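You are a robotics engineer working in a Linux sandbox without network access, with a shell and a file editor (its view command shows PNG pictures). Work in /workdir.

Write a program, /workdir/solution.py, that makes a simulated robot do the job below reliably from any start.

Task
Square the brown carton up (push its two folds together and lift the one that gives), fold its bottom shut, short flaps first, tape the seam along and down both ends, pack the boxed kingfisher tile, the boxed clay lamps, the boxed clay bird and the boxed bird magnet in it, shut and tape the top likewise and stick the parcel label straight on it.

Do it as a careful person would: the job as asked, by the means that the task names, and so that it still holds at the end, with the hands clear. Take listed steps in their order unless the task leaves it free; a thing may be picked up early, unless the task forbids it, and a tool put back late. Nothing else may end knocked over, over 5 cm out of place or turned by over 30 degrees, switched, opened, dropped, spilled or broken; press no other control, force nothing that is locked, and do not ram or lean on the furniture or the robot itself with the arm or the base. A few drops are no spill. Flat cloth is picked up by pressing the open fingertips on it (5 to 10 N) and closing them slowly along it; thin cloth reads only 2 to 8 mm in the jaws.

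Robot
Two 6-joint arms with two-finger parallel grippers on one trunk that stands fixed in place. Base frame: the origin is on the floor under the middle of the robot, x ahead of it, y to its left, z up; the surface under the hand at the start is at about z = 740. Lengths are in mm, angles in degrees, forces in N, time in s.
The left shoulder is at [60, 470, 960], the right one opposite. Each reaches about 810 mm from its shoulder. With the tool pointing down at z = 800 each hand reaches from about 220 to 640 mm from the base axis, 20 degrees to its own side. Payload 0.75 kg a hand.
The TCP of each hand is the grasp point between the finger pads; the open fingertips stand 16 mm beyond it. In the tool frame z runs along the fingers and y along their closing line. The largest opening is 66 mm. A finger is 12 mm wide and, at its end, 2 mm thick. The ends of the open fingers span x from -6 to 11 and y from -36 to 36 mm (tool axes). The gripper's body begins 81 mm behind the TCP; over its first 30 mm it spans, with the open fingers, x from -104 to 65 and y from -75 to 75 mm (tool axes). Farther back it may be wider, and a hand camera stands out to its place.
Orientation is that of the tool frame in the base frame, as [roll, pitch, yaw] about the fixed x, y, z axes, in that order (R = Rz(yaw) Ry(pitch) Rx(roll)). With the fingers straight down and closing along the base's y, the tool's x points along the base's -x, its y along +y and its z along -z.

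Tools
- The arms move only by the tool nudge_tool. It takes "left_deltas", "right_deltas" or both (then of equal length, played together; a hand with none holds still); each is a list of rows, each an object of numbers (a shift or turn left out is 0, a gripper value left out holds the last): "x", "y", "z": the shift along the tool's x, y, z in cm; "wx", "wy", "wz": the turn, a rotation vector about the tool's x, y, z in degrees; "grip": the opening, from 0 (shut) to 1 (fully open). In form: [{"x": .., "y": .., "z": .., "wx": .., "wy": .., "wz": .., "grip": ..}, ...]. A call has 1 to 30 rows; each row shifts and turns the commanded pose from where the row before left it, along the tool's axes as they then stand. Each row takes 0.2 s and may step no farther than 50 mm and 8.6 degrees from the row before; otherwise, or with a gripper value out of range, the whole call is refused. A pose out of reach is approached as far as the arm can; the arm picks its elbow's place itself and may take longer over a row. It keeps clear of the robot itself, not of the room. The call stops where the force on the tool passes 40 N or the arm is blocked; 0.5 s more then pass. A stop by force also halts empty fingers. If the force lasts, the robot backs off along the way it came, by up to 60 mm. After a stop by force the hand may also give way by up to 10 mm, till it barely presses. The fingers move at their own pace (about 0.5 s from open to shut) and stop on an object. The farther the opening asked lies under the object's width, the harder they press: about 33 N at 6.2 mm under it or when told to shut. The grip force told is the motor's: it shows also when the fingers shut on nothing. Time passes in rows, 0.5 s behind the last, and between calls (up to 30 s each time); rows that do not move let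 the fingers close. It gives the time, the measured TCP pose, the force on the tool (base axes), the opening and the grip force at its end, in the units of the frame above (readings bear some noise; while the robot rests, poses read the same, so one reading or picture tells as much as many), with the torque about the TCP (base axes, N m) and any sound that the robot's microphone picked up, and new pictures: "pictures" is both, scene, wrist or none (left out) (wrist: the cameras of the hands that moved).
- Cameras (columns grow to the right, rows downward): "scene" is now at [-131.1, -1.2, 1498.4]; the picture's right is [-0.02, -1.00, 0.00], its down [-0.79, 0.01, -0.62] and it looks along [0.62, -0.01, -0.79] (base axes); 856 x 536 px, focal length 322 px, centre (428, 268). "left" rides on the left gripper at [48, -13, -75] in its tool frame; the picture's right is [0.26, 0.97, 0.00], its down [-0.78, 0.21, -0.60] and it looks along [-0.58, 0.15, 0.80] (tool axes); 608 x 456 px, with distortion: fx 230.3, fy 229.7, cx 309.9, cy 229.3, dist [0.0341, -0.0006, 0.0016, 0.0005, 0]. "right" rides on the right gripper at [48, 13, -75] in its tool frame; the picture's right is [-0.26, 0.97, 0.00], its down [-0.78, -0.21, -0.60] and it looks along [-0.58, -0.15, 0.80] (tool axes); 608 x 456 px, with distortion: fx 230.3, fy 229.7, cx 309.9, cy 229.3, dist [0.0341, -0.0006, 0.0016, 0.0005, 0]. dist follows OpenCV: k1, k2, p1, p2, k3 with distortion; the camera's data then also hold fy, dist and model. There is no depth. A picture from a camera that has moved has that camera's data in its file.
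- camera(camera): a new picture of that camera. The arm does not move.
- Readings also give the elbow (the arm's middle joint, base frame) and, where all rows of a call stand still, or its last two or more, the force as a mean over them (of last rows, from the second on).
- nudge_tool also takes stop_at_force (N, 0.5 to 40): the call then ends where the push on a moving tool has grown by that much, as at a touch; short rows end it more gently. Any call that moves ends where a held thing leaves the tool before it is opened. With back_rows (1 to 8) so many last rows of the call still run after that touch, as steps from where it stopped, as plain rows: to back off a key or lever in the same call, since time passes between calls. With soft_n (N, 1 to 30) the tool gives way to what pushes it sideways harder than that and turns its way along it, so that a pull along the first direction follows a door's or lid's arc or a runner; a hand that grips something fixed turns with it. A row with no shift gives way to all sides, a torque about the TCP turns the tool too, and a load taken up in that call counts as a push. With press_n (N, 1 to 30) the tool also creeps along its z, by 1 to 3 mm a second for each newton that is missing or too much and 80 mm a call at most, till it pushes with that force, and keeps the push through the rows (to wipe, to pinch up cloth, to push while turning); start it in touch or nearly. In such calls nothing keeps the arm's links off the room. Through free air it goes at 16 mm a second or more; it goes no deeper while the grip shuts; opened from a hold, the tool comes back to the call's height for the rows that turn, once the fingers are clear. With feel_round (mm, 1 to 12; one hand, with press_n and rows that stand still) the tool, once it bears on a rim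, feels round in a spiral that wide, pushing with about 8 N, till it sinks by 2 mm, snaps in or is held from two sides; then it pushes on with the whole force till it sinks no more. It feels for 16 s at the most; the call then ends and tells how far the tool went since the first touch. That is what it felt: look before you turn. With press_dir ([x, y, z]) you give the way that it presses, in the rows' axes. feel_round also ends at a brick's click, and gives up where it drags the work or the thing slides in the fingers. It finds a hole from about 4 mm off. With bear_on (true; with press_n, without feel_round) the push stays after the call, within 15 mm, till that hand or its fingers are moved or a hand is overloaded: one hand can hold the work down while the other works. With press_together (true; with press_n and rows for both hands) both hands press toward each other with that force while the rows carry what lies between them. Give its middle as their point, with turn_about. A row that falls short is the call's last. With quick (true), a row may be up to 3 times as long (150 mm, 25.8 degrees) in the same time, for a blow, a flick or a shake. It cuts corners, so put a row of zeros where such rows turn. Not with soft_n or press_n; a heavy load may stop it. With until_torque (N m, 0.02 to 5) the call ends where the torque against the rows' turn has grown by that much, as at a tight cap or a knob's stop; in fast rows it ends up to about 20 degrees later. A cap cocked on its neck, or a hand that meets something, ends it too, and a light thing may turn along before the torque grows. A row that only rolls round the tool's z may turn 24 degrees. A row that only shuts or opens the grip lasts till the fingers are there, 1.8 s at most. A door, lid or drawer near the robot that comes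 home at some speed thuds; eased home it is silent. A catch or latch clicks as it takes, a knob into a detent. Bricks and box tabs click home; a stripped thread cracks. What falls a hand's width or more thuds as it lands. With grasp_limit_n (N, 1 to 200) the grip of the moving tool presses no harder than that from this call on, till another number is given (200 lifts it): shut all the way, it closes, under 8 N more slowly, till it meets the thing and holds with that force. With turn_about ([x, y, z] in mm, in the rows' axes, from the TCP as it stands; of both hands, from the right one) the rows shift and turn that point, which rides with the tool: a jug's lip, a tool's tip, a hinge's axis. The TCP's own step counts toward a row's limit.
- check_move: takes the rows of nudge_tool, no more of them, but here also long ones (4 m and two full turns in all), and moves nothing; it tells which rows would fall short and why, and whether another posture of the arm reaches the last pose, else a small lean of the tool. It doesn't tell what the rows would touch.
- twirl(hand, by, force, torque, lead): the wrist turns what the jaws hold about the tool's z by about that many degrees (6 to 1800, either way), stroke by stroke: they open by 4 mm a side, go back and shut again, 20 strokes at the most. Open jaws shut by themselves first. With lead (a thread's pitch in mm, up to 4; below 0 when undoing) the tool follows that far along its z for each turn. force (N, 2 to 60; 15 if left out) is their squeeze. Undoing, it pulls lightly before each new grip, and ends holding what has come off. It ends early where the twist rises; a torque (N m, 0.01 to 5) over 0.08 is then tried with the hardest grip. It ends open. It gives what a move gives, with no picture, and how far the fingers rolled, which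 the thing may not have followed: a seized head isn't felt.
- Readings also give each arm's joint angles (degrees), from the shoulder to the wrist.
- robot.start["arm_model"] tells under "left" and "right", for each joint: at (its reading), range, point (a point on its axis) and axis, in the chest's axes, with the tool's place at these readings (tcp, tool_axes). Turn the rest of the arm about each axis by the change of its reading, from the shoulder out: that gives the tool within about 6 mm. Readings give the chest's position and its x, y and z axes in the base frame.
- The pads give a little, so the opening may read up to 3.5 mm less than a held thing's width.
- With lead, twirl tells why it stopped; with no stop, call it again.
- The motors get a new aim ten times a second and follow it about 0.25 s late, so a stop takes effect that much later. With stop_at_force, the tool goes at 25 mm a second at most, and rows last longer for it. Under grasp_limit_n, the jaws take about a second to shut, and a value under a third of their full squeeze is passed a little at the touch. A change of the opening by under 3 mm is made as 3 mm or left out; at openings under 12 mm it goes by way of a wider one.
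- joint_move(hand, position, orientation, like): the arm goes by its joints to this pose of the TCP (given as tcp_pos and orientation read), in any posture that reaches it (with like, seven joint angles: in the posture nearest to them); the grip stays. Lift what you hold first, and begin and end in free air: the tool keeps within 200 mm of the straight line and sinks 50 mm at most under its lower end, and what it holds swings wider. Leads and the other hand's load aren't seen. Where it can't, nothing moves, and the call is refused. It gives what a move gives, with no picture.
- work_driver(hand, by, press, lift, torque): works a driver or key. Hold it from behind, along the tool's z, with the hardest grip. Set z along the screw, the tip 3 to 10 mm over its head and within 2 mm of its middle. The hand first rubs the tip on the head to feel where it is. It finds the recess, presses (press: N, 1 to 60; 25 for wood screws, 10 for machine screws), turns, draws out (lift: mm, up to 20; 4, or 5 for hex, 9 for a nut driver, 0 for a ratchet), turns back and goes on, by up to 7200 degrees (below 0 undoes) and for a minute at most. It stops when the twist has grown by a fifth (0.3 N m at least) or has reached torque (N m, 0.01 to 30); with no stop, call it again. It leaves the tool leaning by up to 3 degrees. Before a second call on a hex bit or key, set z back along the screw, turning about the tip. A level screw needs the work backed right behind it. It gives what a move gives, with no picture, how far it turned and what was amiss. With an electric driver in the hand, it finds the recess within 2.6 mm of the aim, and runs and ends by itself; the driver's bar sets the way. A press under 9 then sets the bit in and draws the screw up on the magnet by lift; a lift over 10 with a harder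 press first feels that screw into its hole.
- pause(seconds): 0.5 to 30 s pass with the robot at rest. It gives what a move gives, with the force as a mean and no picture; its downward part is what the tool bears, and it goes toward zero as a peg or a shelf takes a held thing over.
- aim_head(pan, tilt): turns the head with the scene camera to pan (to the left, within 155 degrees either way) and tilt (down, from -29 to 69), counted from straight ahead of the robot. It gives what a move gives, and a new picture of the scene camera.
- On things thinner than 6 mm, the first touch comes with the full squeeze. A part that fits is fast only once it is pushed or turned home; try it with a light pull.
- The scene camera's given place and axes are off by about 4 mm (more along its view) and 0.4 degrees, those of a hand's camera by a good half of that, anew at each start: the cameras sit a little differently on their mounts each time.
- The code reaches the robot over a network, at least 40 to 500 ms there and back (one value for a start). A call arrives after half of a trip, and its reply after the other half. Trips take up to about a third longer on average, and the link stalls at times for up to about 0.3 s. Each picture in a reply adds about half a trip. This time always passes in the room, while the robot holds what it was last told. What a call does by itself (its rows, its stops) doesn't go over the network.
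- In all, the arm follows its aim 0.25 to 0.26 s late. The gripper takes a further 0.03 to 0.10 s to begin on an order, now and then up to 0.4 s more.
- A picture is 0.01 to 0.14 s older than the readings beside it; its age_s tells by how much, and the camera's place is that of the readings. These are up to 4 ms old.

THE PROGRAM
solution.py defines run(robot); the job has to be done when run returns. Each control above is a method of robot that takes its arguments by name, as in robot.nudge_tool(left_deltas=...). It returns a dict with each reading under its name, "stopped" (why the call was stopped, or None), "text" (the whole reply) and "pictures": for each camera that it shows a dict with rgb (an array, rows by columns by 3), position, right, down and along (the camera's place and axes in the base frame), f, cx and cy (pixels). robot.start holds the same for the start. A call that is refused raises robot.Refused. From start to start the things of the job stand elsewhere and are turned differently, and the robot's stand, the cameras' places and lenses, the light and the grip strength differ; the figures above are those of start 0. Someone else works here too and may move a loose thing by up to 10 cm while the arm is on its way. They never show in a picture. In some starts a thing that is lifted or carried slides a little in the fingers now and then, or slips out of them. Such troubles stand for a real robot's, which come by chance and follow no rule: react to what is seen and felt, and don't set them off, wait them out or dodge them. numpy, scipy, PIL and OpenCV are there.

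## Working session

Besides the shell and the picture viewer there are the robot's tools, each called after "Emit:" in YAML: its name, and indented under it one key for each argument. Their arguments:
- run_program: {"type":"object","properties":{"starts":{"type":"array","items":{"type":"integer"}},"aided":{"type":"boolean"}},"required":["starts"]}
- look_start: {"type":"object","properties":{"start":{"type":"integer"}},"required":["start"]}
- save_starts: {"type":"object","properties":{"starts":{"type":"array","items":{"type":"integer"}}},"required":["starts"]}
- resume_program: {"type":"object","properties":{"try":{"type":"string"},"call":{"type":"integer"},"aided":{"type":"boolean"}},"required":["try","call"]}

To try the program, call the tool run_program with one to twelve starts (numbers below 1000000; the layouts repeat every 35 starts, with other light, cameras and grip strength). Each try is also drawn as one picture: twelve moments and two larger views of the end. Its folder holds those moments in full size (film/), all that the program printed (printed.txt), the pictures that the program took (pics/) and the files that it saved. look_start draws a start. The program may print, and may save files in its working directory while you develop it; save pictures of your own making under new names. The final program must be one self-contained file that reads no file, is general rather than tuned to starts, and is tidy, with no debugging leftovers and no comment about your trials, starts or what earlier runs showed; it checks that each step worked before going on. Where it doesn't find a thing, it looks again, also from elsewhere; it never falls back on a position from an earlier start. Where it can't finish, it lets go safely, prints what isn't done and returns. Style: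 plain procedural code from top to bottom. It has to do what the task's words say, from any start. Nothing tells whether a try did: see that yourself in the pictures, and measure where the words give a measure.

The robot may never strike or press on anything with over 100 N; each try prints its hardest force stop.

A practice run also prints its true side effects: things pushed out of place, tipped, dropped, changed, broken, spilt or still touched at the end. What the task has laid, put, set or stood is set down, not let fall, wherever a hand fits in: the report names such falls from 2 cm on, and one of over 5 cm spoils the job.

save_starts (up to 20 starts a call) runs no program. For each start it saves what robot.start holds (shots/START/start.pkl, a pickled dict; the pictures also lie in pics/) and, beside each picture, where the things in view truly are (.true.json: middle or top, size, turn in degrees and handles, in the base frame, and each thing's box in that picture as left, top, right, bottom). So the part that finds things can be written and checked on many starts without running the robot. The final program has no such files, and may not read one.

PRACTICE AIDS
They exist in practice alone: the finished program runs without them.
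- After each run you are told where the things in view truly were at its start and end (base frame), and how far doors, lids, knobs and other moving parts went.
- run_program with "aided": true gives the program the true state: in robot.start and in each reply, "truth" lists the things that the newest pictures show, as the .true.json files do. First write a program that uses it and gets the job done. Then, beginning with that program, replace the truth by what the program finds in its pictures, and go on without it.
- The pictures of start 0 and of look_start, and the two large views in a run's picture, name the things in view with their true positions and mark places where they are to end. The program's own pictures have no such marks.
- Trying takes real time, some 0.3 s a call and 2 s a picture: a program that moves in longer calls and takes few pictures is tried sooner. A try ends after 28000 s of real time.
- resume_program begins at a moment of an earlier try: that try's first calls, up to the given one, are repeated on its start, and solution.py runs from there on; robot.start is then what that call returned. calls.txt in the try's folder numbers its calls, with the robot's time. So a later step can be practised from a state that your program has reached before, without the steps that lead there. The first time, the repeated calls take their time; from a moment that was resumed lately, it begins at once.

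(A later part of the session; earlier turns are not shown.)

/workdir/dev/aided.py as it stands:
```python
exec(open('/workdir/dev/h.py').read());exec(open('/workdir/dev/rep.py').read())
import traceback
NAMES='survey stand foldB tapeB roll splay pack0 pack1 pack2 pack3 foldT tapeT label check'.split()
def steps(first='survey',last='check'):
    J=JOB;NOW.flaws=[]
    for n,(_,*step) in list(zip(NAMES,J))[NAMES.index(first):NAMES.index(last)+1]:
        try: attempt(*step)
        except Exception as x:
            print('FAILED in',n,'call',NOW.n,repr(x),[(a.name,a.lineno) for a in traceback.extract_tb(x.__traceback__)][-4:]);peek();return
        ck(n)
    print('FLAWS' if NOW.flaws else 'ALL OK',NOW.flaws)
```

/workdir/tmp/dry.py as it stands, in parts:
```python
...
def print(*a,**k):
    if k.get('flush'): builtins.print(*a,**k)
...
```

```bash
cd /workdir && sed -n 470,922p src/e_steps.py | cut -c1-200 | head -c 29500
```

```text
    shift_carton(place, -135)
    carry_level(place, -225, (21, 27, 35), WIDE)
    NOW.box.az += 180
    find_carton()


def roll_carton(stance):
    """Roll the carton a quarter turn away from the robot: most of it in the air, the rest over its edge."""
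    box, first = NOW.box, stance == "on its side"
    before, after = (118.75, 78.5) if first else (78.5, 60.0)  # the hands' height over the table
    goal = np.r_[roll_place()[0] if first else work_place()[0], roll_place()[1], TABLE]

    def stations():
        start = box.middle - lid()[2] * 7.75 * (not first)
        way = [(start + Z * before, box.az, 35), (start + Z * (before + 15), box.az, 35)]
        for roll, gap in ((18, 8), (35, 8), (52, 8), (70, 1), (80, 0), (90, -4)):
            share, landed = min(roll / 52, 1), max(roll, 70)
            place = start + (goal - X * (before - before * sin(landed) + after * cos(landed)) - start) * share
            way.append((place + Z * (before * cos(roll) + after * sin(roll) + gap), box.az + (-90 - box.az) * share, 35 - min(roll, 75)))
        return way

    options = [(sway, tilt) for tilt in ((28, 35, 42, 48) if first else (42, 48, 36, 54)) for sway in (0, -8, 8, -15, 15)]
    carry_clasped(stations, options, vars(carton_state(goal[:2] + [7.75 * first, 0], -90, stance)), 8.5)
    find_carton()


# ---------------------------------------------------------------- the tape gun

def grip_gun(axes, middle):
    """Note how the gun lies in the right hand."""
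    NOW.held = SimpleNamespace(axes=axes, middle=middle)
    ARM["right"].load_at, ARM["right"].push_at = middle + axes @ GUN_WEIGHT_AT, middle + axes @ GUN_ROLLER


def gun_pitch():
    """The angle by which the gun's head has sunk from the tool's x toward its z."""
    return azimuth(NOW.held.axes[[0, 2], 0])


def pivot_gun_to(pitch):
    """Note that the gun has turned between the pads."""
    change = rot_y(gun_pitch() - pitch)
    grip_gun(change @ NOW.held.axes, change @ NOW.held.middle)


def gun_at(point, axes, own):
    return at(point, axes @ NOW.held.axes.T, NOW.held.middle + NOW.held.axes @ own)


def gun_over_board(up):
    return gun_at(NOW.gun.middle + Z * up - X * min(up, 50) * 0.2, rot_z(NOW.gun.az), np.zeros(3))


def gun_way_round():
    """Poses that lead the gun from over its place to where it hangs beside the carton."""
    level = rot_y(-49) @ np.diag([1, -1, -1.0])
    return [(np.array(place, float), rot_z(az) @ rot_y(dip) @ level.T)
            for place, az, dip in ((np.r_[NOW.gun.middle[:2] - [38, 17], 1000], -10, 40), ([400, -250, 1060], -80, 50), ([440, -230, 1090], -148, 75))]


def hanging(rise):
    """The right arm's joint angles with the gun hanging and the fingers rising by an angle."""
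    return posture("right", (np.array([490, -220, 1110.0]), tool(rot_z(30) @ X * cos(rise) + Z * sin(rise), x=-Z)))


def take_gun():
    """Take the gun by its handle, and let it swing in a light grip till it stands square to the fingers."""
    arm, axes = ARM["right"], rot_y(-47) @ np.diag([1, -1, -1.0])
    grip_gun(axes, -axes @ GUN_GRIP)
    arm.push_at = np.zeros(3)

    def hover():
        high = [q for q in inverse("right", gun_over_board(120)) if q[4] > 0]
        if not high:
            raise Failed("the gun is out of reach")
        if np.linalg.norm(aim("right")[0] - gun_over_board(55)[0]) > 25:
            travel(right=high[0], grip={"right": 42})
        go(right=gun_over_board(55))

    close_in(hover, find_gun)
    go(right=[gun_over_board(35), gun_over_board(0)], speed=45)
    settle("right", own=np.zeros(3), within=1.5)
    jaws(right=0)
    if not 17 < opening("right") < 28:
        raise Failed("the right hand missed the gun")
    arm.holds, arm.load, NOW.gun_place = "gun", GUN_WEIGHT, NOW.gun_place or pose_of(NOW.gun)
    go(right=shifted("right", Z * 70), speed=50)
    pivot_gun_to(49)
    go(right=[shifted("right", Z * 70)] + gun_way_round())
    rise = 12
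    swing(right=hanging(rise))
    for _ in range(4):
        jaws(8, right=0)
        call("pause", seconds=2)
        jaws(right=0)
        pivot_gun_to(22 - rise if rise == 12 else 3)
        find_held_gun()
        if gun_pitch() < 6:
            break
        rise = min(rise + gun_pitch() - 2, 45)
        swing(right=hanging(rise))


def return_gun():
    """Let the gun swing back to how it was taken, and lay it where it lay."""
    note(NOW.gun, NOW.gun_place)
    if gun_pitch() < 40:
        swing(right=hanging(0))
        jaws(8, right=0)
        swing(right=hanging(-30))
        go(right=forward("right", hanging(-72)), spin=25)
        jaws(right=0)
        pivot_gun_to(49)
        go(right=gun_way_round()[::-1], rest=0)
    go(right=gun_over_board(120))
    find_held_gun()
    pivot_gun_to(min(gun_pitch(), 50))  # a gun that hangs steeper comes level as its head touches
    NOW.gun.middle = NOW.gun.middle + X * np.clip(10 - headroom("right", nearest("right", gun_over_board(0), ARM["right"].q)), 0, 25)
    go(right=gun_over_board(25))
    ARM["right"].load = 1.5
    go(right=gun_over_board(-1), speed=40)
    jaws(right=42)
    ARM["right"].holds, ARM["right"].load, NOW.gun_place = None, 0.0, None
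    go(right=[gun_over_board(55), gun_over_board(135)])


def hold_flaps():
    """Press both long flaps down with the open left fingers, toward the near end of the seam."""
    def route(tilt):
        top, e, _ = lid()
        return [at(top - e * 55 + Z * up, leaning(-e, tilt)) for up in (90, 55, 25, 0)]

    def hover():
        _, first, tilt = roomiest("left", (35, 45, 28), route, 10)
        travel(left=first, grip={"left": 66})
        return tilt

    ARM["left"].push_at = TIP
    poses = route(close_in(hover, find_carton, 10))
    go(left=poses[:2])
    go(left=poses[2], speed=40)
    go(left=poses[3], speed=30, push={"left": -Z * 15})
    NOW.box.flaps[:] = 90


def rolling(along, up, lean):
    """The right hand's pose with the roller at a place along the seam and over the top, and the handle leaning ahead."""
    top, e, m = lid()
    return gun_at(top - e * along + Z * up - m, turn(m * -lean) @ np.column_stack([-Z, e, -m]), GUN_ROLLER)


def roll(*places, push=(0, 0), **options):
    """Lead the roller through places with a push (ahead, up). The left hand bears against it."""
    e = lid()[1]
    go(aim("left"), [rolling(*place) for place in places], push={"left": e * push[0] * 0.4 - Z * 16, "right": -e * push[0] + Z * push[1]}, **options)


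def roll_on_wall(side, places, pushes=(9, 10, 10, 10)):
    """Press the roller on an end wall and lead it through places (up, lean). Tells how far the gun pried the jaws, by which it sinks."""
    def lessened(up, lean):
        """A lean at which the arm can still lift the gun, and hand and gun clear what stands round them."""
        p, rotation = pose = rolling(along, up, lean)
        hub, butt = p + (NOW.held.middle + np.array([GUN_HUB, GUN_BUTT]) @ NOW.held.axes.T) @ rotation.T
        spare, q = room("right", [pose], loose_points())
        cramped = min(hub[2] - BOARD - 61, before_card(butt) - 22, spare - 13) < 0
        heavy = q is None or sum(torques("right", q, 0 * Z))[1] > SHOULDER_LOAD[side]
        return lessened(up, lean - side * 2) if abs(lean) > 50 and cramped or abs(lean) > 46 and heavy else (up, lean)

    along, snug = side * (LONG + 13.75), opening("right")
    places = [lessened(*place) for place in places]
    log("leans", *["%.0f" % lean for _, lean in places])  # DEV
    roll((along + side * 10, *places[0]), speed=100)
    settle("right", own=ARM["right"].push_at)
    roll((along, *places[0]), push=(-side * 6, 0), speed=30, rest=3)
    for push, (up, lean) in zip(pushes, places + places[-1:]):
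        roll((along, up + 10 * np.clip(opening("right") - snug, 0, 2.5), lean), push=(-side * push, -side * 1.5), speed=25)
    pried = opening("right") - snug
    roll((along + side * 3, *places[-1]), speed=25)
    return pried


def lay_tape():
    """Roll the tape up one end, along the seam and down the other end, and cut it."""
    wall, roller = LONG + 13.75, ARM["right"].push_at
    roll((-wall - 50, 60, -15), (-wall - 40, 10, -40), speed=100)
    watch_taping()
    rolled, dabs = ([(-44, -66), (-26, -68), (-8, -70)],), [([(up, -70)], ()) for up in (-24, -5)]
    for stroke in [rolled] + dabs:  # where the tape's pull pries the jaws too far, the drawn tape is dabbed on
        pried = roll_on_wall(-1, *stroke)
        roll((-wall - 3, -4, -30), speed=60, rest=0)
        roll((-wall - 2, 22, -30), speed=35)
        watch_taping()
        if stroke is rolled and pried < 2:
            break
    for along in (-92, -72, -52):
        roll((along - 15, 28, -25), (along, 26, -5), speed=60)
        roll((along, 12, -3), push=(0, -7), speed=40)
        if np.linalg.norm(miss("right", roller)) < 11:
            break
    roll((-10, 12, -3), push=(0, -7), speed=40)
    if np.linalg.norm(miss("right", roller)) > 20:
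        raise Failed("the roller did not run along the seam")

    top, e, m = lid()
    aside = leaning(rot_z(35) @ m, 40, -90)
    go(left=shifted("left", Z * 30), push={"left": 0 * Z}, speed=60)
    ARM["left"].push_at = own = finger_back("left")
    go(left=[at(top + m * 85 - e * 50 + Z * 40, aside, own), at(top + m * 55 + Z * 12, aside, own)], grip={"left": 0})
    go(left=at(top + m * 55, aside, own), push={"left": -Z * 16}, speed=40)
    watch_taping()

    roll((97, 12, -3), push=(0, -7), speed=40)
    roll((97, 20, -3), speed=40)
    roll((wall + 4, 18, 30), speed=60)
    watch_taping()
    high = max(45, PLATFORM[1] + 93 - top[2])
    roll_on_wall(1, [(up, min(78, 10.6 + np.degrees(np.arccos((high - up) / 182.6)))) for up in (-8, -26, -44)])
    roll(*[(wall + 1 + max(0, 24.5 * cos(lean) - 10.5 * sin(lean) - 12), -48, lean) for lean in (45, 36, 28, 20)], speed=25, spin=20)
    NOW.box.taped = True
    roll((wall + 30, -40, 20), (wall + 38, 50, 5), (0, 70, 0), speed=90)
    go(left=shifted("left", Z * 30), push={"left": 0 * Z}, speed=60)
    go(left=shifted("left", Z * 40 + m * 50 + Y * 60))


def tape_seam(place):
    """Tape the folded flaps, put the gun back, turn the carton square at a place, and look the tape over.

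    The roller presses best on the end where it begins, so if the other end has stayed bare the carton is turned round.
    """
    box = NOW.box
    for passes_left in (2, 1, 0):
        if not box.taped:
            shift_carton(*tape_place(), 0.4)
            hold_flaps()
            take_gun()
            lay_tape()
            return_gun()
            find_carton()
        shift_carton(place, -90)
        last_end, seam, first_end = taped_parts()
        if last_end and seam and first_end:
            return
        if seam and not passes_left:
            NOW.flaws.append("tape both ends of a seam")
            return
        box.taped = False
        if first_end and not last_end:
            turn_round()
    raise Failed("the tape does not cover the seam")


# ---------------------------------------------------------------- the goods

def plan_setting(name, grip):
    """How to set a good into the carton with a grip (fingertips and tool axes, in the good's axes); None if out of reach."""
    size, (along, across), (top, e, m) = NOW.goods[name].size, GOODS[name].place, lid()
    walls, floor, options = dotted(carton_faces(NOW.box)), np.r_[(top + e * along + m * across)[:2], TABLE + (7 if along else 3.5)], []
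    for flip, roll, pitch in itertools.product((90, -90), (0, 7, 13), (0, 8, -8, 16, -16)):
        axes = turn(m * -roll * np.sign(along)) @ turn(e * pitch) @ rot_z(NOW.box.az + flip)
        rest = at(floor + Z * (2 + np.abs(axes[2]) @ size / 2) + axes @ grip[0], axes @ grip[1])
        options.append((min(hand_clearance(rest, size[1] + 7, walls), 6) - (roll + abs(pitch)) / 8, rest, flip))
    inward = -unit(e * along + m * across)
    for _, rest, flip in sorted(options, key=lambda item: -item[0])[:12]:
        poses = [(rest[0] + Z * up + inward * off, rest[1]) for up, off in ((170, 28), (55, 12), (0, 0))]
        spare, first = room("left", poses)
        if spare > 6:
            return SimpleNamespace(poses=poses, first=first, middle=floor + Z * size[2] / 2, az=NOW.box.az + flip)
    return None


def toward_left_shoulder(point):
    return (SHOULDER["left"] - point) * [1, 1, 0]


def taking(good, grip):
    """The poses over a good and at it."""
    point, way = good.middle + rot_z(good.az) @ grip[0], toward_left_shoulder(good.middle)
    back = unit(way) * np.interp(np.linalg.norm(way), [520, 580], [0, 30])
    return [at(point + over, rot_z(good.az) @ grip[1]) for over in (Z * 140 + back, Z * 50, 0)]


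def draw_nearer(good):
    """Drag a good that lies too far off toward the left shoulder, under the fingertips."""
    way, ARM["left"].push_at = unit(toward_left_shoulder(good.middle)), TIP
    poses = [at(good.middle + way * back + Z * (good.size[2] / 2 + up), leaning(way, 45, 90)) for back, up in ((25, 120), (0, 20), (0, 0), (70, 0), (70, 120))]
    travel(left=roomiest("left", [0], lambda _: poses)[1], grip={"left": 0})
    go(left=poses[1])
    go(left=poses[2], speed=30, push={"left": -Z * 5})
    go(left=poses[3], speed=40, push={"left": way * 2 - Z * 5})
    go(left=poses[4], push={"left": 0 * Z})
    good.middle = good.middle + way * 70


def plan_taking(name):
    """The grip for a good, the opening to take it with and the joint angles to begin at; None if it is out of reach."""
    good, (_, width, height), options = NOW.goods[name], NOW.goods[name].size, []
    others, carton = loose_points(name), dotted(carton_faces(NOW.box), 10)
    for flip, tilt, shift, depth, spare in itertools.product((0, 180), (0, 14, -14, 28, -28), (0, 10, -10), (min(height - 9, 20), 12), (20, 10)):
        grip = np.array([shift, 0, height / 2 - depth]), rot_z(flip) @ rot_y(tilt) @ np.diag([-1, 1, -1.0])
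        pose, wide = taking(good, grip)[2], min(66, width + spare)
        if margin(posture("left", pose)) > 6:
            clear = min([hand_clearance(pose, wide, others), 4] + [hand_clearance((pose[0] + Z * up, pose[1]), wide, carton) - 4 for up in (0, 40, 80)])
            merit = clear * 2 - abs(tilt) / 4 - abs(shift) / 6 + depth / 3 + (wide - width) / 3
            options.append((merit, grip, wide, clear))
    for _, grip, wide, clear in sorted(options, key=lambda item: -item[0]):
        spare, first = room("left", taking(good, grip))
        if spare > 5 and plan_setting(name, grip):
            log("take", name, "clear %.0f" % clear)  # DEV
            return grip, wide, first
    return None


def take_good(name):
    """Lift a good, and note the grip on it."""
    def hover():
        plan = plan_taking(name)
        while plan is None and np.linalg.norm(toward_left_shoulder(good.middle)) > 560:
            draw_nearer(good)
            plan = plan_taking(name)
        if plan is None:
            raise OutOfReach("the " + name + " is out of reach")
        (grip, wide, first), ARM["left"].push_at = plan, np.zeros(3)
        travel(first, lookout("right", lid()[0]), grip={"left": wide, "right": 66})
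        go(left=taking(good, grip)[1])
        ARM["left"].taken = first, taking(good, grip)[2]
        return grip

    good = NOW.goods[name]
    good.grip = close_in(hover, lambda: find_good(name))
    poses = taking(good, good.grip)
    go(left=(poses[2][0] + Z * (good.size[2] / 2 - good.grip[0][2] + 8), poses[2][1]), speed=80)
    settle("left")
    go(left=poses[2], speed=30)
    if miss("left")[2] > 5:
        raise Failed("a finger landed on the " + name)
    settle("left")
    jaws(12, left=0)
    if not holds_good(name):
        raise Failed("the left hand missed the " + name)
    ARM["left"].holds = name
    go(left=poses[1::-1], speed=110)


def set_good(name):
    """See how a good lies in the fingers, and set it down in the carton."""
    def hover():
        plan = plan_setting(name, good.grip)
        if plan is None:
            raise OutOfReach("the " + name + " cannot be set into the carton")
        travel(plan.first, lookout("right", lid()[0]))
        return plan

    good = NOW.goods[name]
    close_in(hover, lambda: max(find_carton(movable=["right"]), find_held_good(name)), 12)
    plan = hover()
    go(left=plan.poses[1], speed=100)
    settle("left")
    go(left=plan.poses[2], speed=40)
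    jaws(left=good.size[1] + 7)
    ARM["left"].holds, good.middle, good.az = None, plan.middle, plan.az
    go(left=plan.poses[1::-1], speed=100)
    find_packed(name)


def pack(name):
    """Bring a good into the carton from wherever it is."""
    if ARM["left"].holds is None and not in_carton(NOW.goods[name].middle):
        within_reach(take_good, name)
    if ARM["left"].holds:
        within_reach(set_good, name)
    if not in_carton(NOW.goods[name].middle):
        raise Failed("the " + name + " is not in the carton")
    NOW.packed[name] = NOW.goods.pop(name)


# ---------------------------------------------------------------- the label

def take_label():
    """Pinch the end that the feeder holds out and draw the label off."""
    def pose(option, back, up):
        along = rot_z(NOW.label.az) @ X
        return at(NOW.label.middle - along * (38 + back) + Z * up, tool(along * cos(option[0]) - Z * sin(option[0]), y=option[1] * Z))

    def route(option):
        return [pose(option, *place) for place in ((45, 35), (45, 0), (0, 0), (95, 32))]

    def hover():
        poses, first, NOW.pinch = roomiest("right", [(pitch, side) for pitch in (30, 38, 45, 52, 60, 24) for side in (-1, 1)], route, 14)
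        travel(right=first, grip={"right": 8 + 38 * sin(NOW.pinch[0])})
        go(right=poses[1])
        ARM["right"].taken = first, poses[2]

    ARM["right"].push_at = TIP
    close_in(hover, find_label)
    poses = route(NOW.pinch)
    go(right=poses[1])
    settle("right")
    go(right=poses[2], speed=40)
    settle("right")
    jaws(20, right=0)
    ARM["right"].holds = "label"
    go(right=poses[3], speed=45)
    swing(right=np.clip(nearest("right", pose(NOW.pinch, 100, 170), ARM["right"].q), JOINT_LOW + 5, JOINT_HIGH - 5))


def stick_label():
    """Lay the label lengthwise on the near half of the top, far end first, and press it on."""
    def place():
        top, e, m = lid()
        return top - m * 32, e

    def laying(pitch, twist=0, aside=0):
        middle, e = place()
        e = rot_z(twist) @ e
        middle, rotation = middle - cross(Z, e) * aside, tool(-e * cos(pitch) - Z * sin(pitch), y=NOW.pinch[1] * Z)
        arc = [(pitch + 12, 45)] + [(a, 0) for a in np.linspace(pitch + 12, 0, 4)]
        poses = [at(middle - e * (57 - 99 * cos(a)) + Z * (max(99 * sin(a) + 3, 3 + 14 * sin(pitch)) + up), rotation) for a, up in arc]
        return poses + [at(middle + e * back + Z * up, rotation) for back, up in ((52, 6), (85, 6), (130, 60))]

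    def dab(along, up):
        middle, e = place()
        return at(middle - e * along + Z * up, leaning(-e, 30))

    def press(along):
        go(left=[dab(along, 14)], push={"left": 0 * Z}, speed=80, rest=0)
        go(left=dab(along, 0), push={"left": -Z * 7}, speed=30, rest=4)

    def release():
        go(left=shifted("left", Z * 14), push={"left": 0 * Z}, speed=60, rest=0)

    def hover():
        _, first, pitch = roomiest("right", (30, 38, 45), laying, 10)
        travel(room("left", [dab(110, 90), dab(43, 0)])[1], first, grip={"left": 46})
        return pitch

    ARM["left"].push_at = TIP
    pitch = close_in(hover, lambda: find_carton(movable=["left"]), 10)
    poses = laying(pitch, *find_held_label())
    go(right=poses[0])
    settle("right")
    go(right=poses[1:5], speed=45)
    press(43)
    release()
    press(12)
    jaws(right=8)
    ARM["right"].holds = None
    go(right=poses[5:7], speed=30)
    go(right=poses[7])
    for along in (-16, -44):
        release()
        press(along)
    release()
    go(left=dab(110, 90))
```

```bash
cd /workdir && head -c 1500 runs/090_start1012/calls.txt; echo; ls tmp/*.py | tr '\n' ' '; cat dev/pic.py; cat dev/stub.py; cat dev/rep.py
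```

```text
1 1.1 s aim_head
2 1.9 s joint_move
3 2.7 s joint_move
4 5.1 s nudge_tool
5 5.1 s camera
6 5.2 s camera
7 9.2 s nudge_tool
8 9.3 s camera
9 9.4 s camera
10 14.0 s nudge_tool
11 14.1 s camera
12 14.2 s camera
13 19.0 s nudge_tool
14 19.1 s camera
15 19.2 s camera
16 22.0 s nudge_tool
17 22.1 s camera
18 22.2 s camera
19 25.6 s nudge_tool
20 25.7 s camera
21 25.8 s camera
22 29.4 s nudge_tool
23 29.4 s camera
24 29.6 s camera
25 31.8 s nudge_tool
26 31.8 s camera
27 31.9 s camera
28 32.0 s camera
29 42.5 s camera
30 47.1 s nudge_tool
31 48.9 s nudge_tool
32 49.0 s camera
33 49.1 s camera
34 49.2 s camera
35 51.1 s nudge_tool
36 53.3 s nudge_tool
37 54.7 s nudge_tool
38 56.1 s nudge_tool
39 57.0 s nudge_tool
40 58.4 s nudge_tool
41 59.6 s nudge_tool
42 60.8 s nudge_tool
43 61.9 s nudge_tool
44 63.1 s nudge_tool
45 64.3 s nudge_tool
46 65.7 s nudge_tool
47 67.0 s nudge_tool
48 68.4 s nudge_tool
49 69.8 s nudge_tool
50 71.4 s nudge_tool
51 72.9 s nudge_tool
52 74.7 s nudge_tool
53 76.5 s nudge_tool
54 78.1 s nudge_tool
55 79.4 s nudge_tool
56 81.2 s nudge_tool
57 83.8 s nudge_tool
58 83.9 s camera
59 84.0 s camera
60 84.1 s camera
61 91.5 s nudge_tool
62 92.9 s nudge_tool
63 94.3 s nudge_tool
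64 94.3 s camera
65 94.5 s camera
66 94.6 s camera
67 100.7 s nudge_tool
68 101.6 s nudge_tool
69 103.0 s nudge_tool
70 106.4 s nudge_tool
71 115.0 s pause
72 118.3 s nudge_tool
73 119.5 s nudge_tool
74 119.6 s camera
75 119.7 s camera
76 119.8 s camera
77 124.9 s nudge_tool
78 128.1 s nudge_
tmp/ba.py tmp/bind.py tmp/boards.py tmp/brd.py tmp/build.py tmp/built.py tmp/c1.py tmp/c2.py tmp/cl.py tmp/cmp.py tmp/d2.py tmp/d3.py tmp/design.py tmp/dist.py tmp/dry.py tmp/e087.py tmp/e088.py tmp/e089.py tmp/e089b.py tmp/e1.py tmp/e2.py tmp/e3.py tmp/ed.py tmp/feas.py tmp/feas2.py tmp/feas3.py tmp/feas4.py tmp/feas5.py tmp/feas6.py tmp/feas7.py tmp/fl.py tmp/fl2.py tmp/fr.py tmp/gap.py tmp/gap2.py tmp/gaps.py tmp/gp2.py tmp/gplace.py tmp/gs.py tmp/hg.py tmp/hg2.py tmp/k.py tmp/k2.py tmp/kfit.py tmp/lag.py tmp/lay.py tmp/lb.py tmp/leaf.py tmp/lint.py tmp/match.py tmp/op.py tmp/opf.py tmp/pk.py tmp/plane.py tmp/q.py tmp/r2.py tmp/reach.py tmp/s1.py tmp/s2.py tmp/s3.py tmp/sh.py tmp/sheet.py tmp/solution_089.py tmp/st.py tmp/st2.py tmp/stick.py tmp/stick2.py tmp/t.py tmp/t1.py tmp/t2.py tmp/t3.py tmp/t4.py tmp/t5.py tmp/t6.py tmp/t7.py tmp/t8.py tmp/t9.py tmp/tape1.py tmp/tape2.py tmp/tips.py tmp/tp.py tmp/tq.py tmp/tq2.py tmp/why.py # usage: pic.py run n:cam[:crop] ...   -> tmp/a.png (dumped views nearest to call n)
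import sys,glob,cv2,numpy as np
run=sys.argv[1];ims=[]
for a in sys.argv[2:]:
    if ':' not in a: run=a;continue
    n,cam,*c=a.split(':');F=glob.glob('/workdir/runs/%s/v*_%s.png'%(run,{'s':'scene','l':'left','r':'right'}[cam]))
    f=min(F,key=lambda f:abs(int(f.split('/v')[-1].split('_')[0])-int(n)));im=cv2.imread(f)
    if cam=='s':
        x0,y0,w=map(int,c[0].split(',')) if c else (210,100,440);im=im[y0:y0+w*3//4,x0:x0+w]
    im=cv2.resize(im,(440,330),interpolation=cv2.INTER_AREA if im.shape[1]>440 else cv2.INTER_CUBIC);cv2.putText(im,f.split('/')[-1][1:4],(4,18),0,.6,(255,0,255),2);ims.append(im)
k=min(3,len(ims));ims+=[0*ims[0]]*(-len(ims)%k)
cv2.imwrite('/workdir/tmp/a.png',np.vstack([np.hstack(ims[i:i+k]) for i in range(0,len(ims),k)]))
exec(open('/workdir/dev/aided.py').read())
def run(robot):
    begin(robot);steps()
# dev reports: compare vision with truth (if aided), dump views for offline work
import inspect
def log(*a):
    with open('log.txt','a') as f: print('%3d'%NOW.n,*a,file=f)
def dump(kind,V,**extra):
    out=[]
    for i,v in enumerate(V):
        f='v%03d_%d_%s.png'%(NOW.n,i,v.name);cv2.imwrite(f,v.rgb[:,:,::-1]);w=SimpleNamespace(**{k:x for k,x in vars(v).items() if k not in('hsv','free','layers')});w.rgb=f;out.append(w)
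    with open('looks.pkl','ab') as f: pickle.dump(dict(n=NOW.n,kind=kind,views=out,truth=copy.deepcopy(NOW.T),prior=copy.deepcopy({k:getattr(NOW,k,None) for k in('box','gun','held','packed','goods','label','origin','pinch')}),**extra),f)
def fresh(n):
    t=NOW.T.get(n);return t if t and t['n']>NOW.n-4 else None
def report(thing,match=None):
    st=[f.function for f in inspect.stack()[1:4]];who=[f for f in st if f.startswith(('find_','check_','watch_'))][0]
    if match is None:
        sh=lambda n:n[13:].replace(' bottom flap','B').replace(' top flap','T').replace('front','f').replace('back','b').replace('left','l').replace('right','r').replace(' wall','W')
        return log('   flaps',thing.flaps,' '.join('%s=%.0f'%(sh(n),t['now']) for n,t in sorted(NOW.T.items()) if 'now' in t and fresh(n) and abs(t['now'])>1.5 and n[13:] not in('back wall','right wall')))
    (p,R),q=match;az=azimuth(R[:,0]);name=None
    if hasattr(thing,'stance'): name='brown carton'
    else:
        c=[(np.linalg.norm(np.array(t['centre'])-p),n) for n,t in NOW.T.items() if 'centre' in t and n.startswith(('boxed','blue tape','parcel')) or n=='brown carton']
        if c: name=min(c)[1]
    t=NOW.T.get(name);err=''
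    if t:
        c=np.array(t['centre'],float)
        if getattr(thing,'stance','') in('bottom up','upright'): m=rot_z(t['yaw']+90)@X;c=min((c+s*m*WIDE for s in(1,-1)),key=lambda x:np.linalg.norm((x-p)[:2]))
        err='%s err %s %.1f tilt %.0f%s'%(name[-6:],(p-c)[:2],wrap(az-t['yaw'],90),t['tilt'],'' if fresh(name) else ' stale')
    log(who,getattr(thing,'stance',''),'sh%d'%thing.shear if hasattr(thing,'shear') else '','w %.2f (%.2f)'%(worth(match),q[0]),'at',p[:2].astype(int),'%.0f'%az,'moved',(p-thing.middle)[:2].round().astype(int),'%.0f'%wrap(az-thing.az),err)
    if who!='find_all': dump(who,NOW.views,thing=copy.deepcopy(thing),match=match)
def report_gun(found):
    s='';T=fresh('blue tape gun')
    if T:
        p,R=where('right');w=R.T@(np.array(T['centre'])-np.array(T['handles'][0]));s='true %.1f'%azimuth(w[[0,2]])
    log('held gun w %.2f pitch %.1f'%(found,gun_pitch()),s,'grip',-NOW.held.axes.T@NOW.held.middle,'g',opening('right'));dump('held gun',NOW.views)
def report_good(name,grip,seen,found):
    log('held',name,'w %.2f'%found,'slid',seen[0]-grip[0],turn_of(grip[1].T@seen[1]),'g',opening('left'));dump('held good',NOW.views,name=name,grip=list(grip))
def report_label(match,across,off):
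    t=fresh('parcel label');p,R=where('right');log('held label w %.2f twist %.1f aside %.1f'%(worth(match),np.degrees(np.arcsin(match[0][1][:,0]@across)),off@across),'err',t and (match[0][0]-np.array(t['centre']),t['yaw'],t['tilt']),'box az %.1f'%NOW.box.az);dump('held label',NOW.views)
def trouble():
    import traceback
    x=sys.exc_info()[1];print('\n%d MISHAP'%NOW.n,x,[(a.name,a.lineno) for a in traceback.extract_tb(x.__traceback__) if 'e_steps' in a.filename][-2:])
_find_all=find_all
def find_all(views):
    dump('survey',views);log('calib px %.2f n %d'%(NOW.calibration[0],len(NOW.calibration[1])),[NOW.error[h][6:] for h in HANDS]);NOW.calibration=None;_find_all(views)
```

```bash
cd /workdir && python - <<'E'
import re
L=[l.split() for l in open('runs/090_start1012/calls.txt')]
s=''
prev=0
out=[]
for l in L:
    n,t,k=int(l[0]),float(l[1]),l[3]
    c={'nudge_tool':'n','camera':'c','joint_move':'J','pause':'P','aim_head':'H'}.get(k,'?')
    out.append(c)
for i in range(0,len(out),100): print('%4d'%(i+1),''.join(out[i:i+100]),L[i][1])
E
ls runs/090_start1012/pics | head -20; cat runs/090_start1012/pics/$(ls runs/090_start1012/pics | grep json | sed -n 300p); cat src/d2_find.py | cut -c1-190 | head -c 24000
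```

```text
   1 HJJnccnccnccnccnccnccnccnccccnncccnnnnnnnnnnnnnnnnnnnnnnncccnnncccnnnnPnncccnnnnnnnnnnnncccncccnnnPn 1.1
 101 cccncccnnnPnncccnncccnnnnnncccncccnncccnnnnnccnnnnnnnJnnPncccncccnnnnnnnnnnnncccnnnnnncccnnncccnnnnn 193.8
 201 nnnnnnnnnnnnnJnnnnncccnnnncccncccnnnnnncccncccncccncccnnnnnncccncccnnncccnnnnnncccncccncccnnnnnncccn 376.3
 301 cccnncccnnnPncccnncccnnnPncccnnccnnnnnnnnnnncccnnnnnnccnnnccnnnnnnnnnnnncccnnnnnnnnccnnccnnccnnnnnnn 536.0
 401 nnnnJJncccncccnnccnnnnnnnnncccnnnnnnnnccnnccnnnnncccnnnnnnnnccncccnnnPncccncccnnnPnncccnncccnnnnnncc 690.2
 501 cncccnncccnnnnnnccnnnnnnnJnnPncccnnPncccnnPncccncccnnnnnnnnnnnncccnnnnnncccnnnnnnnncccnnnnnncccnnncc 863.3
 601 cnnnnnnnnnnnnnnnnnJnnnnncccnnnncccnncccnnnnnncccncccncccncccncccnnnnnncccncccncccnnnnnnccnccnnnnnnnJ 1015.4
 701 nnPncccnnPncccnnPncccnnPncccnncccnnnnnnnnnnnncccnnnnnnnncccnnnnnnnncccnnnnnncccnnncccnnnnnnnnnnnnnnn 1178.4
 801 nJnnnnncccnnnncccnncccnnnnnncccncccncccncccncccncccncccncccncccnnnncccncccnnnnnncccncccnncccnnnnnncc 1328.4
 901 nccnnnnnnJnnPncccnnPncccncccnnnnnnnnnncccnnnnnncccnnncccnnnnnnnnnnnnnJnJnnnJnnnnncccnnnnJncccncccnnn 1469.7
1001 nnncccncccncccncccncccnJncccnJncccnJncccnJncccnnnnnncccncccncccnnnnnnccnccnnnnnnJnnPncccncccnnnnnnnn 1641.3
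1101 nnnncccnnnnnncccnnncccnnnnnnnnnnnnnnnnnJnnnnncccnnnncccnncccnnnnnncccncccncccncccncccnJncccnnnnnnccc 1784.0
1201 ncccnnJnncccnnnnnncccncccncccnnnnnnccnccnnnnnnnnJJncccncccncccnnnnnccnnnnnnJnnPncccnnPncccnnPncccncc 1944.9
1301 cnnnnnnnnnnnncccnnnnnncccnnnnnncccnnnnnncccnnncccnnnnnnnnnnnnnnnnJnnnnncccnnnncccnncccnnnnnncccncccn 2104.7
1401 cccncccncccnJncccnnnnnncccncccnnJnncccnnnnnncccncccncccnnnnnnccnccnnnnnnJnnPncccnnPncccncccnnnnnnnnn 2274.1
1501 nnncccnnnnnnnncccnnnnnncccnnnnnncccnnncccnnnnnnnnnnnnnnnnnJnnnnncccnnnncccnncccnnnnnncccncccncccnccc 2419.4
1601 ncccnnnnnncccncccncccnnnnnnccnccnnnnnnnJnnPncccncccnnnnnnnnnnncccnnnnnncccnnncccnnnnnnnnnnnnnnnJnnnn 2586.0
1701 ncccnnnncccnncccnnnnnncccncccncccncccnnnnnncccncccnnnnnncccncccnncccnnnnnnccnccnnnnnnnJnnPncccncccnn 2754.2
1801 nnnnnnnncccnnnnnncccnnncccnnnnnnnnnnnnnnnJnnnnncccnnnncccnJnncccnnnnnncccncccnJncccncccncccncccnnnnn 2897.8
1901 ncccncccncccnnnnnnccnccnnnn 3057.5
000_left.json
000_left.png
000_right.json
000_right.png
000_scene.json
000_scene.png
001_scene.json
001_scene.png
005_left.json
005_left.png
006_right.json
006_right.png
009_left.json
009_left.png
010_right.json
010_right.png
012_left.json
012_left.png
013_right.json
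013_right.png
{"position": [316.4, -316.8, 1165.5], "right": [0.9085, 0.2746, 0.3152], "down": [0.368, -0.8829, -0.2914], "along": [0.1982, 0.3808, -0.9032], "f": 230.3, "cx": 309.9, "cy": 229.3, "fy": 229.7, "dist": [0.0341, -0.0006, 0.0016, 0.0005, 0], "model": "radial", "age_s": 0.141}

# ---------------------------------------------------------------- the things' shapes

def good_shape(good):
    """A coloured box whose top shows a picture on white and a name on the box's colour."""
    faces, (length, width, height) = list((good_faces(good) - good.middle) @ rot_z(good.az)), good.size / 2
    if good.way:
        return shape(faces, good.colour, 4)
    tops = [oblong(-length, -0.08 * length, -width, width, height), oblong(-0.08 * length, length, -width, width, height)]
    return shape(tops + faces[1:], ["white"] + [good.colour] * 5, 4)


def gun_shape():
    """The ends of the roll, of its hub and of the roller, and the handle."""
    ends = [disc(x, y, side * z, radius) for side in (1, -1) for x, y, z, radius in ((39, 7.5, 24, 55), (39, 7.5, 25, 37), (143.5, -52.5, 25, 14))]
    low, high = oblong(-151, -22, -26, -8, -15), oblong(-151, -22, -26, -8, 15)
    handle = [low, high] + [[low[k - 1], low[k], high[k], high[k - 1]] for k in range(4)]
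    return shape(ends + handle, ["orange", "blue", ""] * 2 + ["blue"] * 6, 5)


def label_shape():
    return shape([oblong(-57, 57, -38, 38, 0)], "white", 4)


def feeder_shape():
    """The label and the top of its feeder."""
    return shape([oblong(-57, 57, -38, 38, 0), oblong(-25, 86, -59, 59, -0.6)], ["white", "grey"], 4)


def carton_shape(box):
    if box.shear < 10:
        return shape([oblong(-102, 42, -126.5, 126.5, 7), oblong(48, 252, -126.5, 126.5, 10.5), oblong(-105, 255, -50, 50, 11)], "card", 9)
    return shape((carton_faces(box) - box.middle) @ rot_z(box.az), "card", 9)


# ---------------------------------------------------------------- finding the things

def worth(match):
    """One figure for how well a shape matched: about 0.6 where it lies, 0.3 elsewhere."""
    return match[1] @ [1, 0.25]


def pose_of(thing):
    return thing.middle, rot_z(thing.az)


def note(thing, pose):
    """Give a thing its new place. Tells how far it has moved."""
    turned, shift = wrap(azimuth(pose[1][:, 0]) - thing.az), np.linalg.norm(pose[0] - thing.middle)
    thing.middle, thing.az = pose[0], thing.az + turned
    return max(shift, 1.5 * abs(turned))


def seek(views, model, thing, swing, reach=130):
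    """Match a shape near a thing's last place, or farther off if it fits clearly better there."""
    near = fit(views, model, pose_of(thing), 20, 15)
    far = fit(views, model, pose_of(thing), reach, swing) if worth(near) < 0.62 else near
    return far if worth(far) > worth(near) + 0.07 else near


def lookout(hand, point, number=0):
    """Joint angles at which a hand, from a place on its own side, looks at a point."""
    place = np.array([(330, 300, 1090), (480, 330, 1060), (300, 170, 1150)][number]) * [1, -MIRROR[hand], 1] + Y * np.clip(point[1], -100, 200)
    postures = [posture(hand, (place, tool(point - place, x=rot_z(az) @ X) @ rot_y(12))) for az in range(0, 360, 30)]
    return max(postures, key=lambda q: -99 if q is None else min(margin(q), q[4], 30) - np.abs(q - ARM[hand].q).sum() / 50)


def look_from_aside(hands, point, number=0):
    """Take hands out of the scene camera's way, open them and look at a point with all their cameras."""
    travel(**{hand: lookout(hand, point, number) for hand in hands}, grip={hand: 66 for hand in hands})
    return look("scene", *hands)


def refind(thing, model, swing, hands, movable, least=0.42):
    """Look for a thing again, from elsewhere too if it doesn't show and hands may move. Tells how far it has moved."""
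    NOW.views = look("scene", *hands)
    match = seek(NOW.views, model, thing, swing)
    for number in range(3 * bool(movable)):
        if worth(match) < least:
            NOW.views = look_from_aside(movable, thing.middle, number)
            match = seek(NOW.views, model, thing, swing, 130 + 80 * number)
    report(thing, match)  # DEV
    if worth(match) < least and movable:
        raise Failed("a thing was not found")
    return note(thing, match[0]) if worth(match) >= least else 0


def discover(views, thing, model, swing):
    """Find a thing within a wide part of the table by the scene view, then closely by the views nearest to it."""
    pose, _ = fit(views[-1:], model, pose_of(thing), 240, swing)
    near = [view for view in views[:-1] if np.all(np.abs(project(view, pose[0]) - view.middle) < view.middle - 40)]
    match = fit(sorted(near, key=lambda view: np.linalg.norm(view.eye - pose[0]))[:6] + views[-1:], model, pose, 8, 6)
    report(thing, match)  # DEV
    if worth(match) > 0.4:
        note(thing, match[0])
    else:
        refind(thing, model, swing, (), HANDS)


def find_all(views):
    """The carton lies ahead, the goods to its left, the gun and the label to its right."""
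    views = [digest(view) for view in views]
    NOW.origin, NOW.box = np.array([450, 100]), carton_state([450, 100], -90, "sleeve", 2)
    discover(views, NOW.box, carton_shape(NOW.box), 30)
    x, y = NOW.origin = NOW.box.middle[:2]
    NOW.edge_height, NOW.gun_place, NOW.packed = None, None, {}
    NOW.gun = SimpleNamespace(middle=np.array([x, y - 350, BOARD + 29]), az=0)
    NOW.label = SimpleNamespace(middle=np.array([x, y - 480, BOARD + 75]), az=0)
    NOW.goods = {name: good_state(name, np.array([x, y + 290, BOARD]), 0) for name in GOODS}
    discover(views, NOW.gun, gun_shape(), 45)
    discover(views, NOW.label, feeder_shape(), 45)
    NOW.board = NOW.label.middle + rot_z(NOW.label.az) @ Y * BOARD_BESIDE_LABEL, rot_z(NOW.label.az)
    for good in NOW.goods.values():
        discover(views, good, good_shape(good), 180)


def find_gun():
    return refind(NOW.gun, gun_shape(), 60, ["right"], ["right"])


def find_fallen_gun(near):
    """Find the gun that has slipped, on its board or on the table."""
    NOW.views = look_from_aside(HANDS, np.r_[near[:2], TABLE])
    match = max((fit(NOW.views, gun_shape(), (np.r_[near[:2], level + 29], np.eye(3)), 200, 180) for level in (TABLE, BOARD)), key=worth)
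    report(NOW.gun, match)  # DEV
    if worth(match) < 0.42:
        raise Failed("the gun was not found")
    note(NOW.gun, match[0])


def find_label():
    return refind(NOW.label, feeder_shape(), 60, ["right"], ["right"])


def find_good(name):
    return refind(NOW.goods[name], good_shape(NOW.goods[name]), 180, ["left"], ["left"])


def in_carton(point):
    return NOW.box.stance == "upright" and np.all(np.abs((point - NOW.box.middle) @ rot_z(NOW.box.az))[:2] < (LONG, WIDE))


def find_fallen(name, near):
    """Find a good that has slipped or tipped: where it lies, on which of its faces, and on the table or a board."""
    for number in range(3):
        NOW.views, options = look_from_aside(HANDS, np.r_[near[:2], TABLE], number), []
        for way, level in itertools.product(range(4), (TABLE + 3, BOARD)):
            good = good_state(name, np.r_[near[:2], level], 0, way)
            options.append((fit(NOW.views, good_shape(good), pose_of(good), 110 + 70 * number, 90 if way else 180), good))
        others = [other for key, other in {**NOW.packed, **NOW.goods}.items() if key != name] + [NOW.label]
        free = [(match, good) for match, good in options if all(np.linalg.norm((match[0][0] - other.middle)[:2]) > 30 for other in others)]
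        match, good = max(free or options, key=lambda option: worth(option[0]))
        report(good, match)  # DEV
        if worth(match) > 0.42 and match[1][0] > 0.25:
            note(good, match[0])
            NOW.goods[name] = good
            return
    raise Failed("the " + name + " was not found")


def find_flat():
    return refind(NOW.box, carton_shape(NOW.box), 30, HANDS, HANDS)


def match_shear(box, shears, reach):
    """Find the carton's place together with the angle at which its walls stand, first among given angles."""
    pose = pose_of(box)
    for _ in range(2):
        matches = []
        for box.shear in shears:
            matches.append(fit(NOW.views, carton_shape(box), pose, reach, reach / 2.5))
        best = np.argmax([worth(match) for match in matches])
        box.shear, pose = shears[best], matches[best][0]
        shears, reach = box.shear + (shears[1] - shears[0]) * np.linspace(-0.5, 0.5, 5), 8
    report(box, matches[best])  # DEV
    note(box, pose)
    return worth(matches[best])


def find_sleeve():
    """Find the lying, squared carton. Tells how far the flap to be pinched has moved."""
    before, NOW.views = flap_grip(), look("scene", *HANDS)
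    if match_shear(NOW.box, np.arange(50, 115, 12), 35) < 0.4:
        raise Failed("the squared carton was not found")
    return np.linalg.norm(flap_grip() - before)


def find_stood():
    """Find the carton just stood up, whose walls may not be square yet."""
    NOW.views = look_from_aside(HANDS, lid()[0])
    note(NOW.box, seek(NOW.views, carton_shape(NOW.box), NOW.box, 45, 160)[0])
    if match_shear(NOW.box, np.arange(78, 99, 5), 12) < 0.42:
        raise Failed("the carton does not stand")


def match_flap(views, box, k):
    """Set a flap to the angle at which its edges show best."""
    angles, found, before = np.arange(-105, 88 if k > 1 else 135, 1.5), [], box.flaps[k]
    for box.flaps[k] in angles:
        faces, total = carton_faces(box), 0
        points, along = outline(faces[4 + k], 7)
        for view in views:
            seen = in_sight(view.eye, points, faces) & (outside(points, (faces[4 + k, :2].mean(0), rot_z(box.az), 110 * np.eye(3)[int(k < 2)])) > 25)
            if seen.any():
                blur = 1.5 * view.focal[0] / np.linalg.norm(faces[4 + k, 2] - view.eye)
                total += edge_support(view, points[seen], along[seen], np.zeros((1, 3)), blur).sum()
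        found.append(total)
    box.flaps[k] = angles[np.argmax(np.array(found) - np.minimum(np.abs(angles - before) / 8, 7))]


def find_carton(movable=HANDS):
    return refind(NOW.box, carton_shape(NOW.box), 45, HANDS, movable)


def watch_taping():
    """Follow the gun in the hand, and the carton if it has clearly moved: the hands and the gun hide much of it."""
    find_held_gun(20, 0.03)
    match = seek(NOW.views, carton_shape(NOW.box), NOW.box, 45)
    report(NOW.box, match)  # DEV
    before = pose_of(NOW.box)
    if worth(match) > 0.42 and note(NOW.box, match[0]) < 9:
        note(NOW.box, before)


def find_flaps(*numbers):
    """Find the carton, and the angles of the flaps that were just bent."""
    box = NOW.box
    find_carton()
    for k in numbers:
        match_flap(NOW.views, box, k)
    note(box, fit(NOW.views, carton_shape(box), pose_of(box), 6, 4)[0])
    report(box)  # DEV


def find_carton_anew(hands):
    """Find the carton after a mishap, which may have left it in the stance before or after the one it was meant to have."""
    box, stances, options = NOW.box, list(STANCES), []
    NOW.views, number = look_from_aside(hands, box.middle + Z * 60), stances.index(box.stance)
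    if box.stance == "sleeve":
        options = [carton_state(box.middle, box.az, "sleeve", shear) for shear in (2, 60, 75, 90)] + [carton_state(work_place(), -90, "bottom up")]
    elif box.stance != "bottom up" and not NOW.packed:
        options = [carton_state(box.middle, box.az, stance) for stance in stances[number - 1:number + 2] if stance != box.stance]
    matches = [fit(NOW.views, carton_shape(option), pose_of(option), 130, 45) for option in [box] + options]
    best = np.argmax([worth(match) for match in matches] + 0.04 * np.eye(len(matches))[0])
    NOW.box = box = ([box] + options)[best]
    report(box, matches[best])  # DEV
    note(box, matches[best][0])
    if not STANCES[box.stance][0] and not box.taped:
        if box.stance == "bottom up" and max(box.flaps) < 25:
            match_shear(box, np.arange(78, 99, 5), 12)
        for k in (2, 3, 0, 1):
            if k > 1 or max(box.flaps[2:]) < 25:
                match_flap(NOW.views, box, k)
        report(box)  # DEV


def in_hand(hand, model, axes, middle, reach, swing):
    """Match a held thing, which may have slid and turned between the pads: its axes and middle in the tool's frame."""
    p, rotation = where(hand)
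    plane = rotation[:, [2, 0, 1]]
    match = fit(NOW.views, model, (p + rotation @ middle, rotation @ axes), reach, swing, plane)
    match = fit(NOW.views, model, match[0], 4, 3, match[0][1])
    match = fit(NOW.views, model, match[0], 4, 3, plane)
    return rotation.T @ match[0][1], rotation.T @ (match[0][0] - p), worth(match)


def find_held_gun(swing=50, trust=0):
    """Match the gun near where it lay in the hand, or farther off if it fits better there by more than that place is trusted."""
    NOW.views = look("scene", *HANDS)
    near, far = [in_hand("right", gun_shape(), NOW.held.axes, NOW.held.middle, *search) for search in ((6, 6), (30, swing))]
    axes, middle, found = far if far[2] > near[2] + trust else near
    if opening("right") < 15:
        raise Failed("the gun has left the hand")
    if found > 0.35:
        grip_gun(axes, middle)
    report_gun(found)  # DEV


def holds_good(name):
    return abs(opening("left") - NOW.goods[name].size[1] + 1.5) < 5


def find_held_good(name):
    """Note the grip on a good as the newest views show it. Tells how far it has slid."""
    good = NOW.goods[name]
    if not holds_good(name):
        raise Failed("the " + name + " has left the hand")
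    axes, middle, found = in_hand("left", good_shape(good), good.grip[1].T, TIP - good.grip[1].T @ good.grip[0], 20, 30)
    before, seen = good.grip, (axes.T @ (TIP - middle), axes.T)
    report_good(name, before, seen, found)  # DEV
    good.grip = seen if found > 0.35 else before
    return np.linalg.norm(good.grip[0] - before[0])


def find_packed(name):
    """See that a good lies where it was set down, else find where it has got to."""
    good, NOW.views = NOW.goods[name], look("scene", "left")
    match = fit(NOW.views[1:], good_shape(good), pose_of(good), 25, 25)
    report(good, match)  # DEV
    if worth(match) > 0.42:
        note(good, match[0])
    else:
        find_fallen(name, lid()[0])


def taped_share():
    """The shares of the left end, the seam and the right end that show tape: it is more orange than the card beside it."""
    (top, e, m), edge, faces = lid(), LONG + 1.75, carton_faces(NOW.box)
    along = np.r_[np.linspace(-34, -10, 5) - edge, np.linspace(-96, 96, 17), np.linspace(10, 34, 5) + edge]
    middles = top + np.outer(np.clip(along, -edge, edge), e) - np.outer(np.maximum(np.abs(along) - edge, 0), Z)
    normals = np.where(np.abs(along)[:, None] > edge, np.outer(np.sign(along), e), Z)
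    points, taped = middles[:, None] + np.outer([-55, -45, -12, -6, 6, 12, 45, 55], m), np.zeros(len(along), bool)
    for view in NOW.views:
        pixels, sight = project(view, points), view.eye - middles
        light = np.log(cv2.GaussianBlur(view.rgb, (0, 0), 0.8).astype(np.float32) + 10)
        view.layers["tint", 0] = light[..., 0] - light[..., 2]
        tint = sample(view, "tint", pixels)
        shown = (sample(view, "free", pixels).min(1) > 0.9) & ((sight * normals).sum(1) > 0.15 * np.linalg.norm(sight, axis=1))
        taped |= shown & in_sight(view.eye, middles, faces) & (tint[:, 2:6].min(1) - np.median(tint[:, [0, 1, 6, 7]], axis=1) > 0.3)
    return np.array([taped[:5].mean(), taped[5:-5].mean(), taped[-5:].mean()])


def taped_parts():
    """Look, from elsewhere too, whether the left end, the whole seam and the right end are taped."""
    shares = np.zeros(3)
    for number in range(2):
        if not all(shares > (0.79, 0.95, 0.79)):
            NOW.views = look_from_aside(HANDS, lid()[0] - Z * 20, number)
            note(NOW.box, fit(NOW.views, carton_shape(NOW.box), pose_of(NOW.box), 8, 5)[0])
            shares = np.maximum(shares, taped_share())
            log("tape", shares * 100);dump("tape", NOW.views)  # DEV
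    return shares > (0.79, 0.95, 0.79)


def find_held_label():
    """How far the label in the right hand is turned to the side and set off to the side, seen from above."""
    NOW.views, (p, rotation), matches = look("scene", "left"), where("right"), []
    across = unit(cross(rotation[:, 2], Z))
    for droop in (4, 13, 22, 31):
        along = turn(across * -droop) @ rotation[:, 2]
        axes = np.column_stack([along, -across, cross(along, -across)])
        matches.append(fit(NOW.views, label_shape(), (p + rotation @ TIP + along * 38, axes), 16, 14, axes))
    (middle, axes), _ = match = max(matches, key=worth)
    report_label(match, across, middle - p)  # DEV
    if worth(match) < 0.3:
        ARM["right"].holds = None
        raise Failed("the label is not in the hand")
    return np.degrees(np.arcsin(axes[:, 0] @ across)), (middle - p) @ across


def label_is_straight():
    """Look for the label on the carton's top."""
    top, _, m = lid()
    NOW.views = look_from_aside(HANDS, top)
    note(NOW.box, fit(NOW.views, carton_shape(NOW.box), pose_of(NOW.box), 20, 10)[0])
    match = fit(NOW.views, label_shape(), (lid()[0] - m * 32, rot_z(NOW.box.az)), 35, 25)
    log("label on top w %.2f" % worth(match), (match[0][0] - lid()[0]) @ rot_z(NOW.box.az), wrap(azimuth(match[0][1][:, 0]) - NOW.box.az));dump("end", NOW.views)  # DEV
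    return worth(match) > 0.4 and abs(wrap(azimuth(match[0][1][:, 0]) - NOW.box.az)) < 6
```

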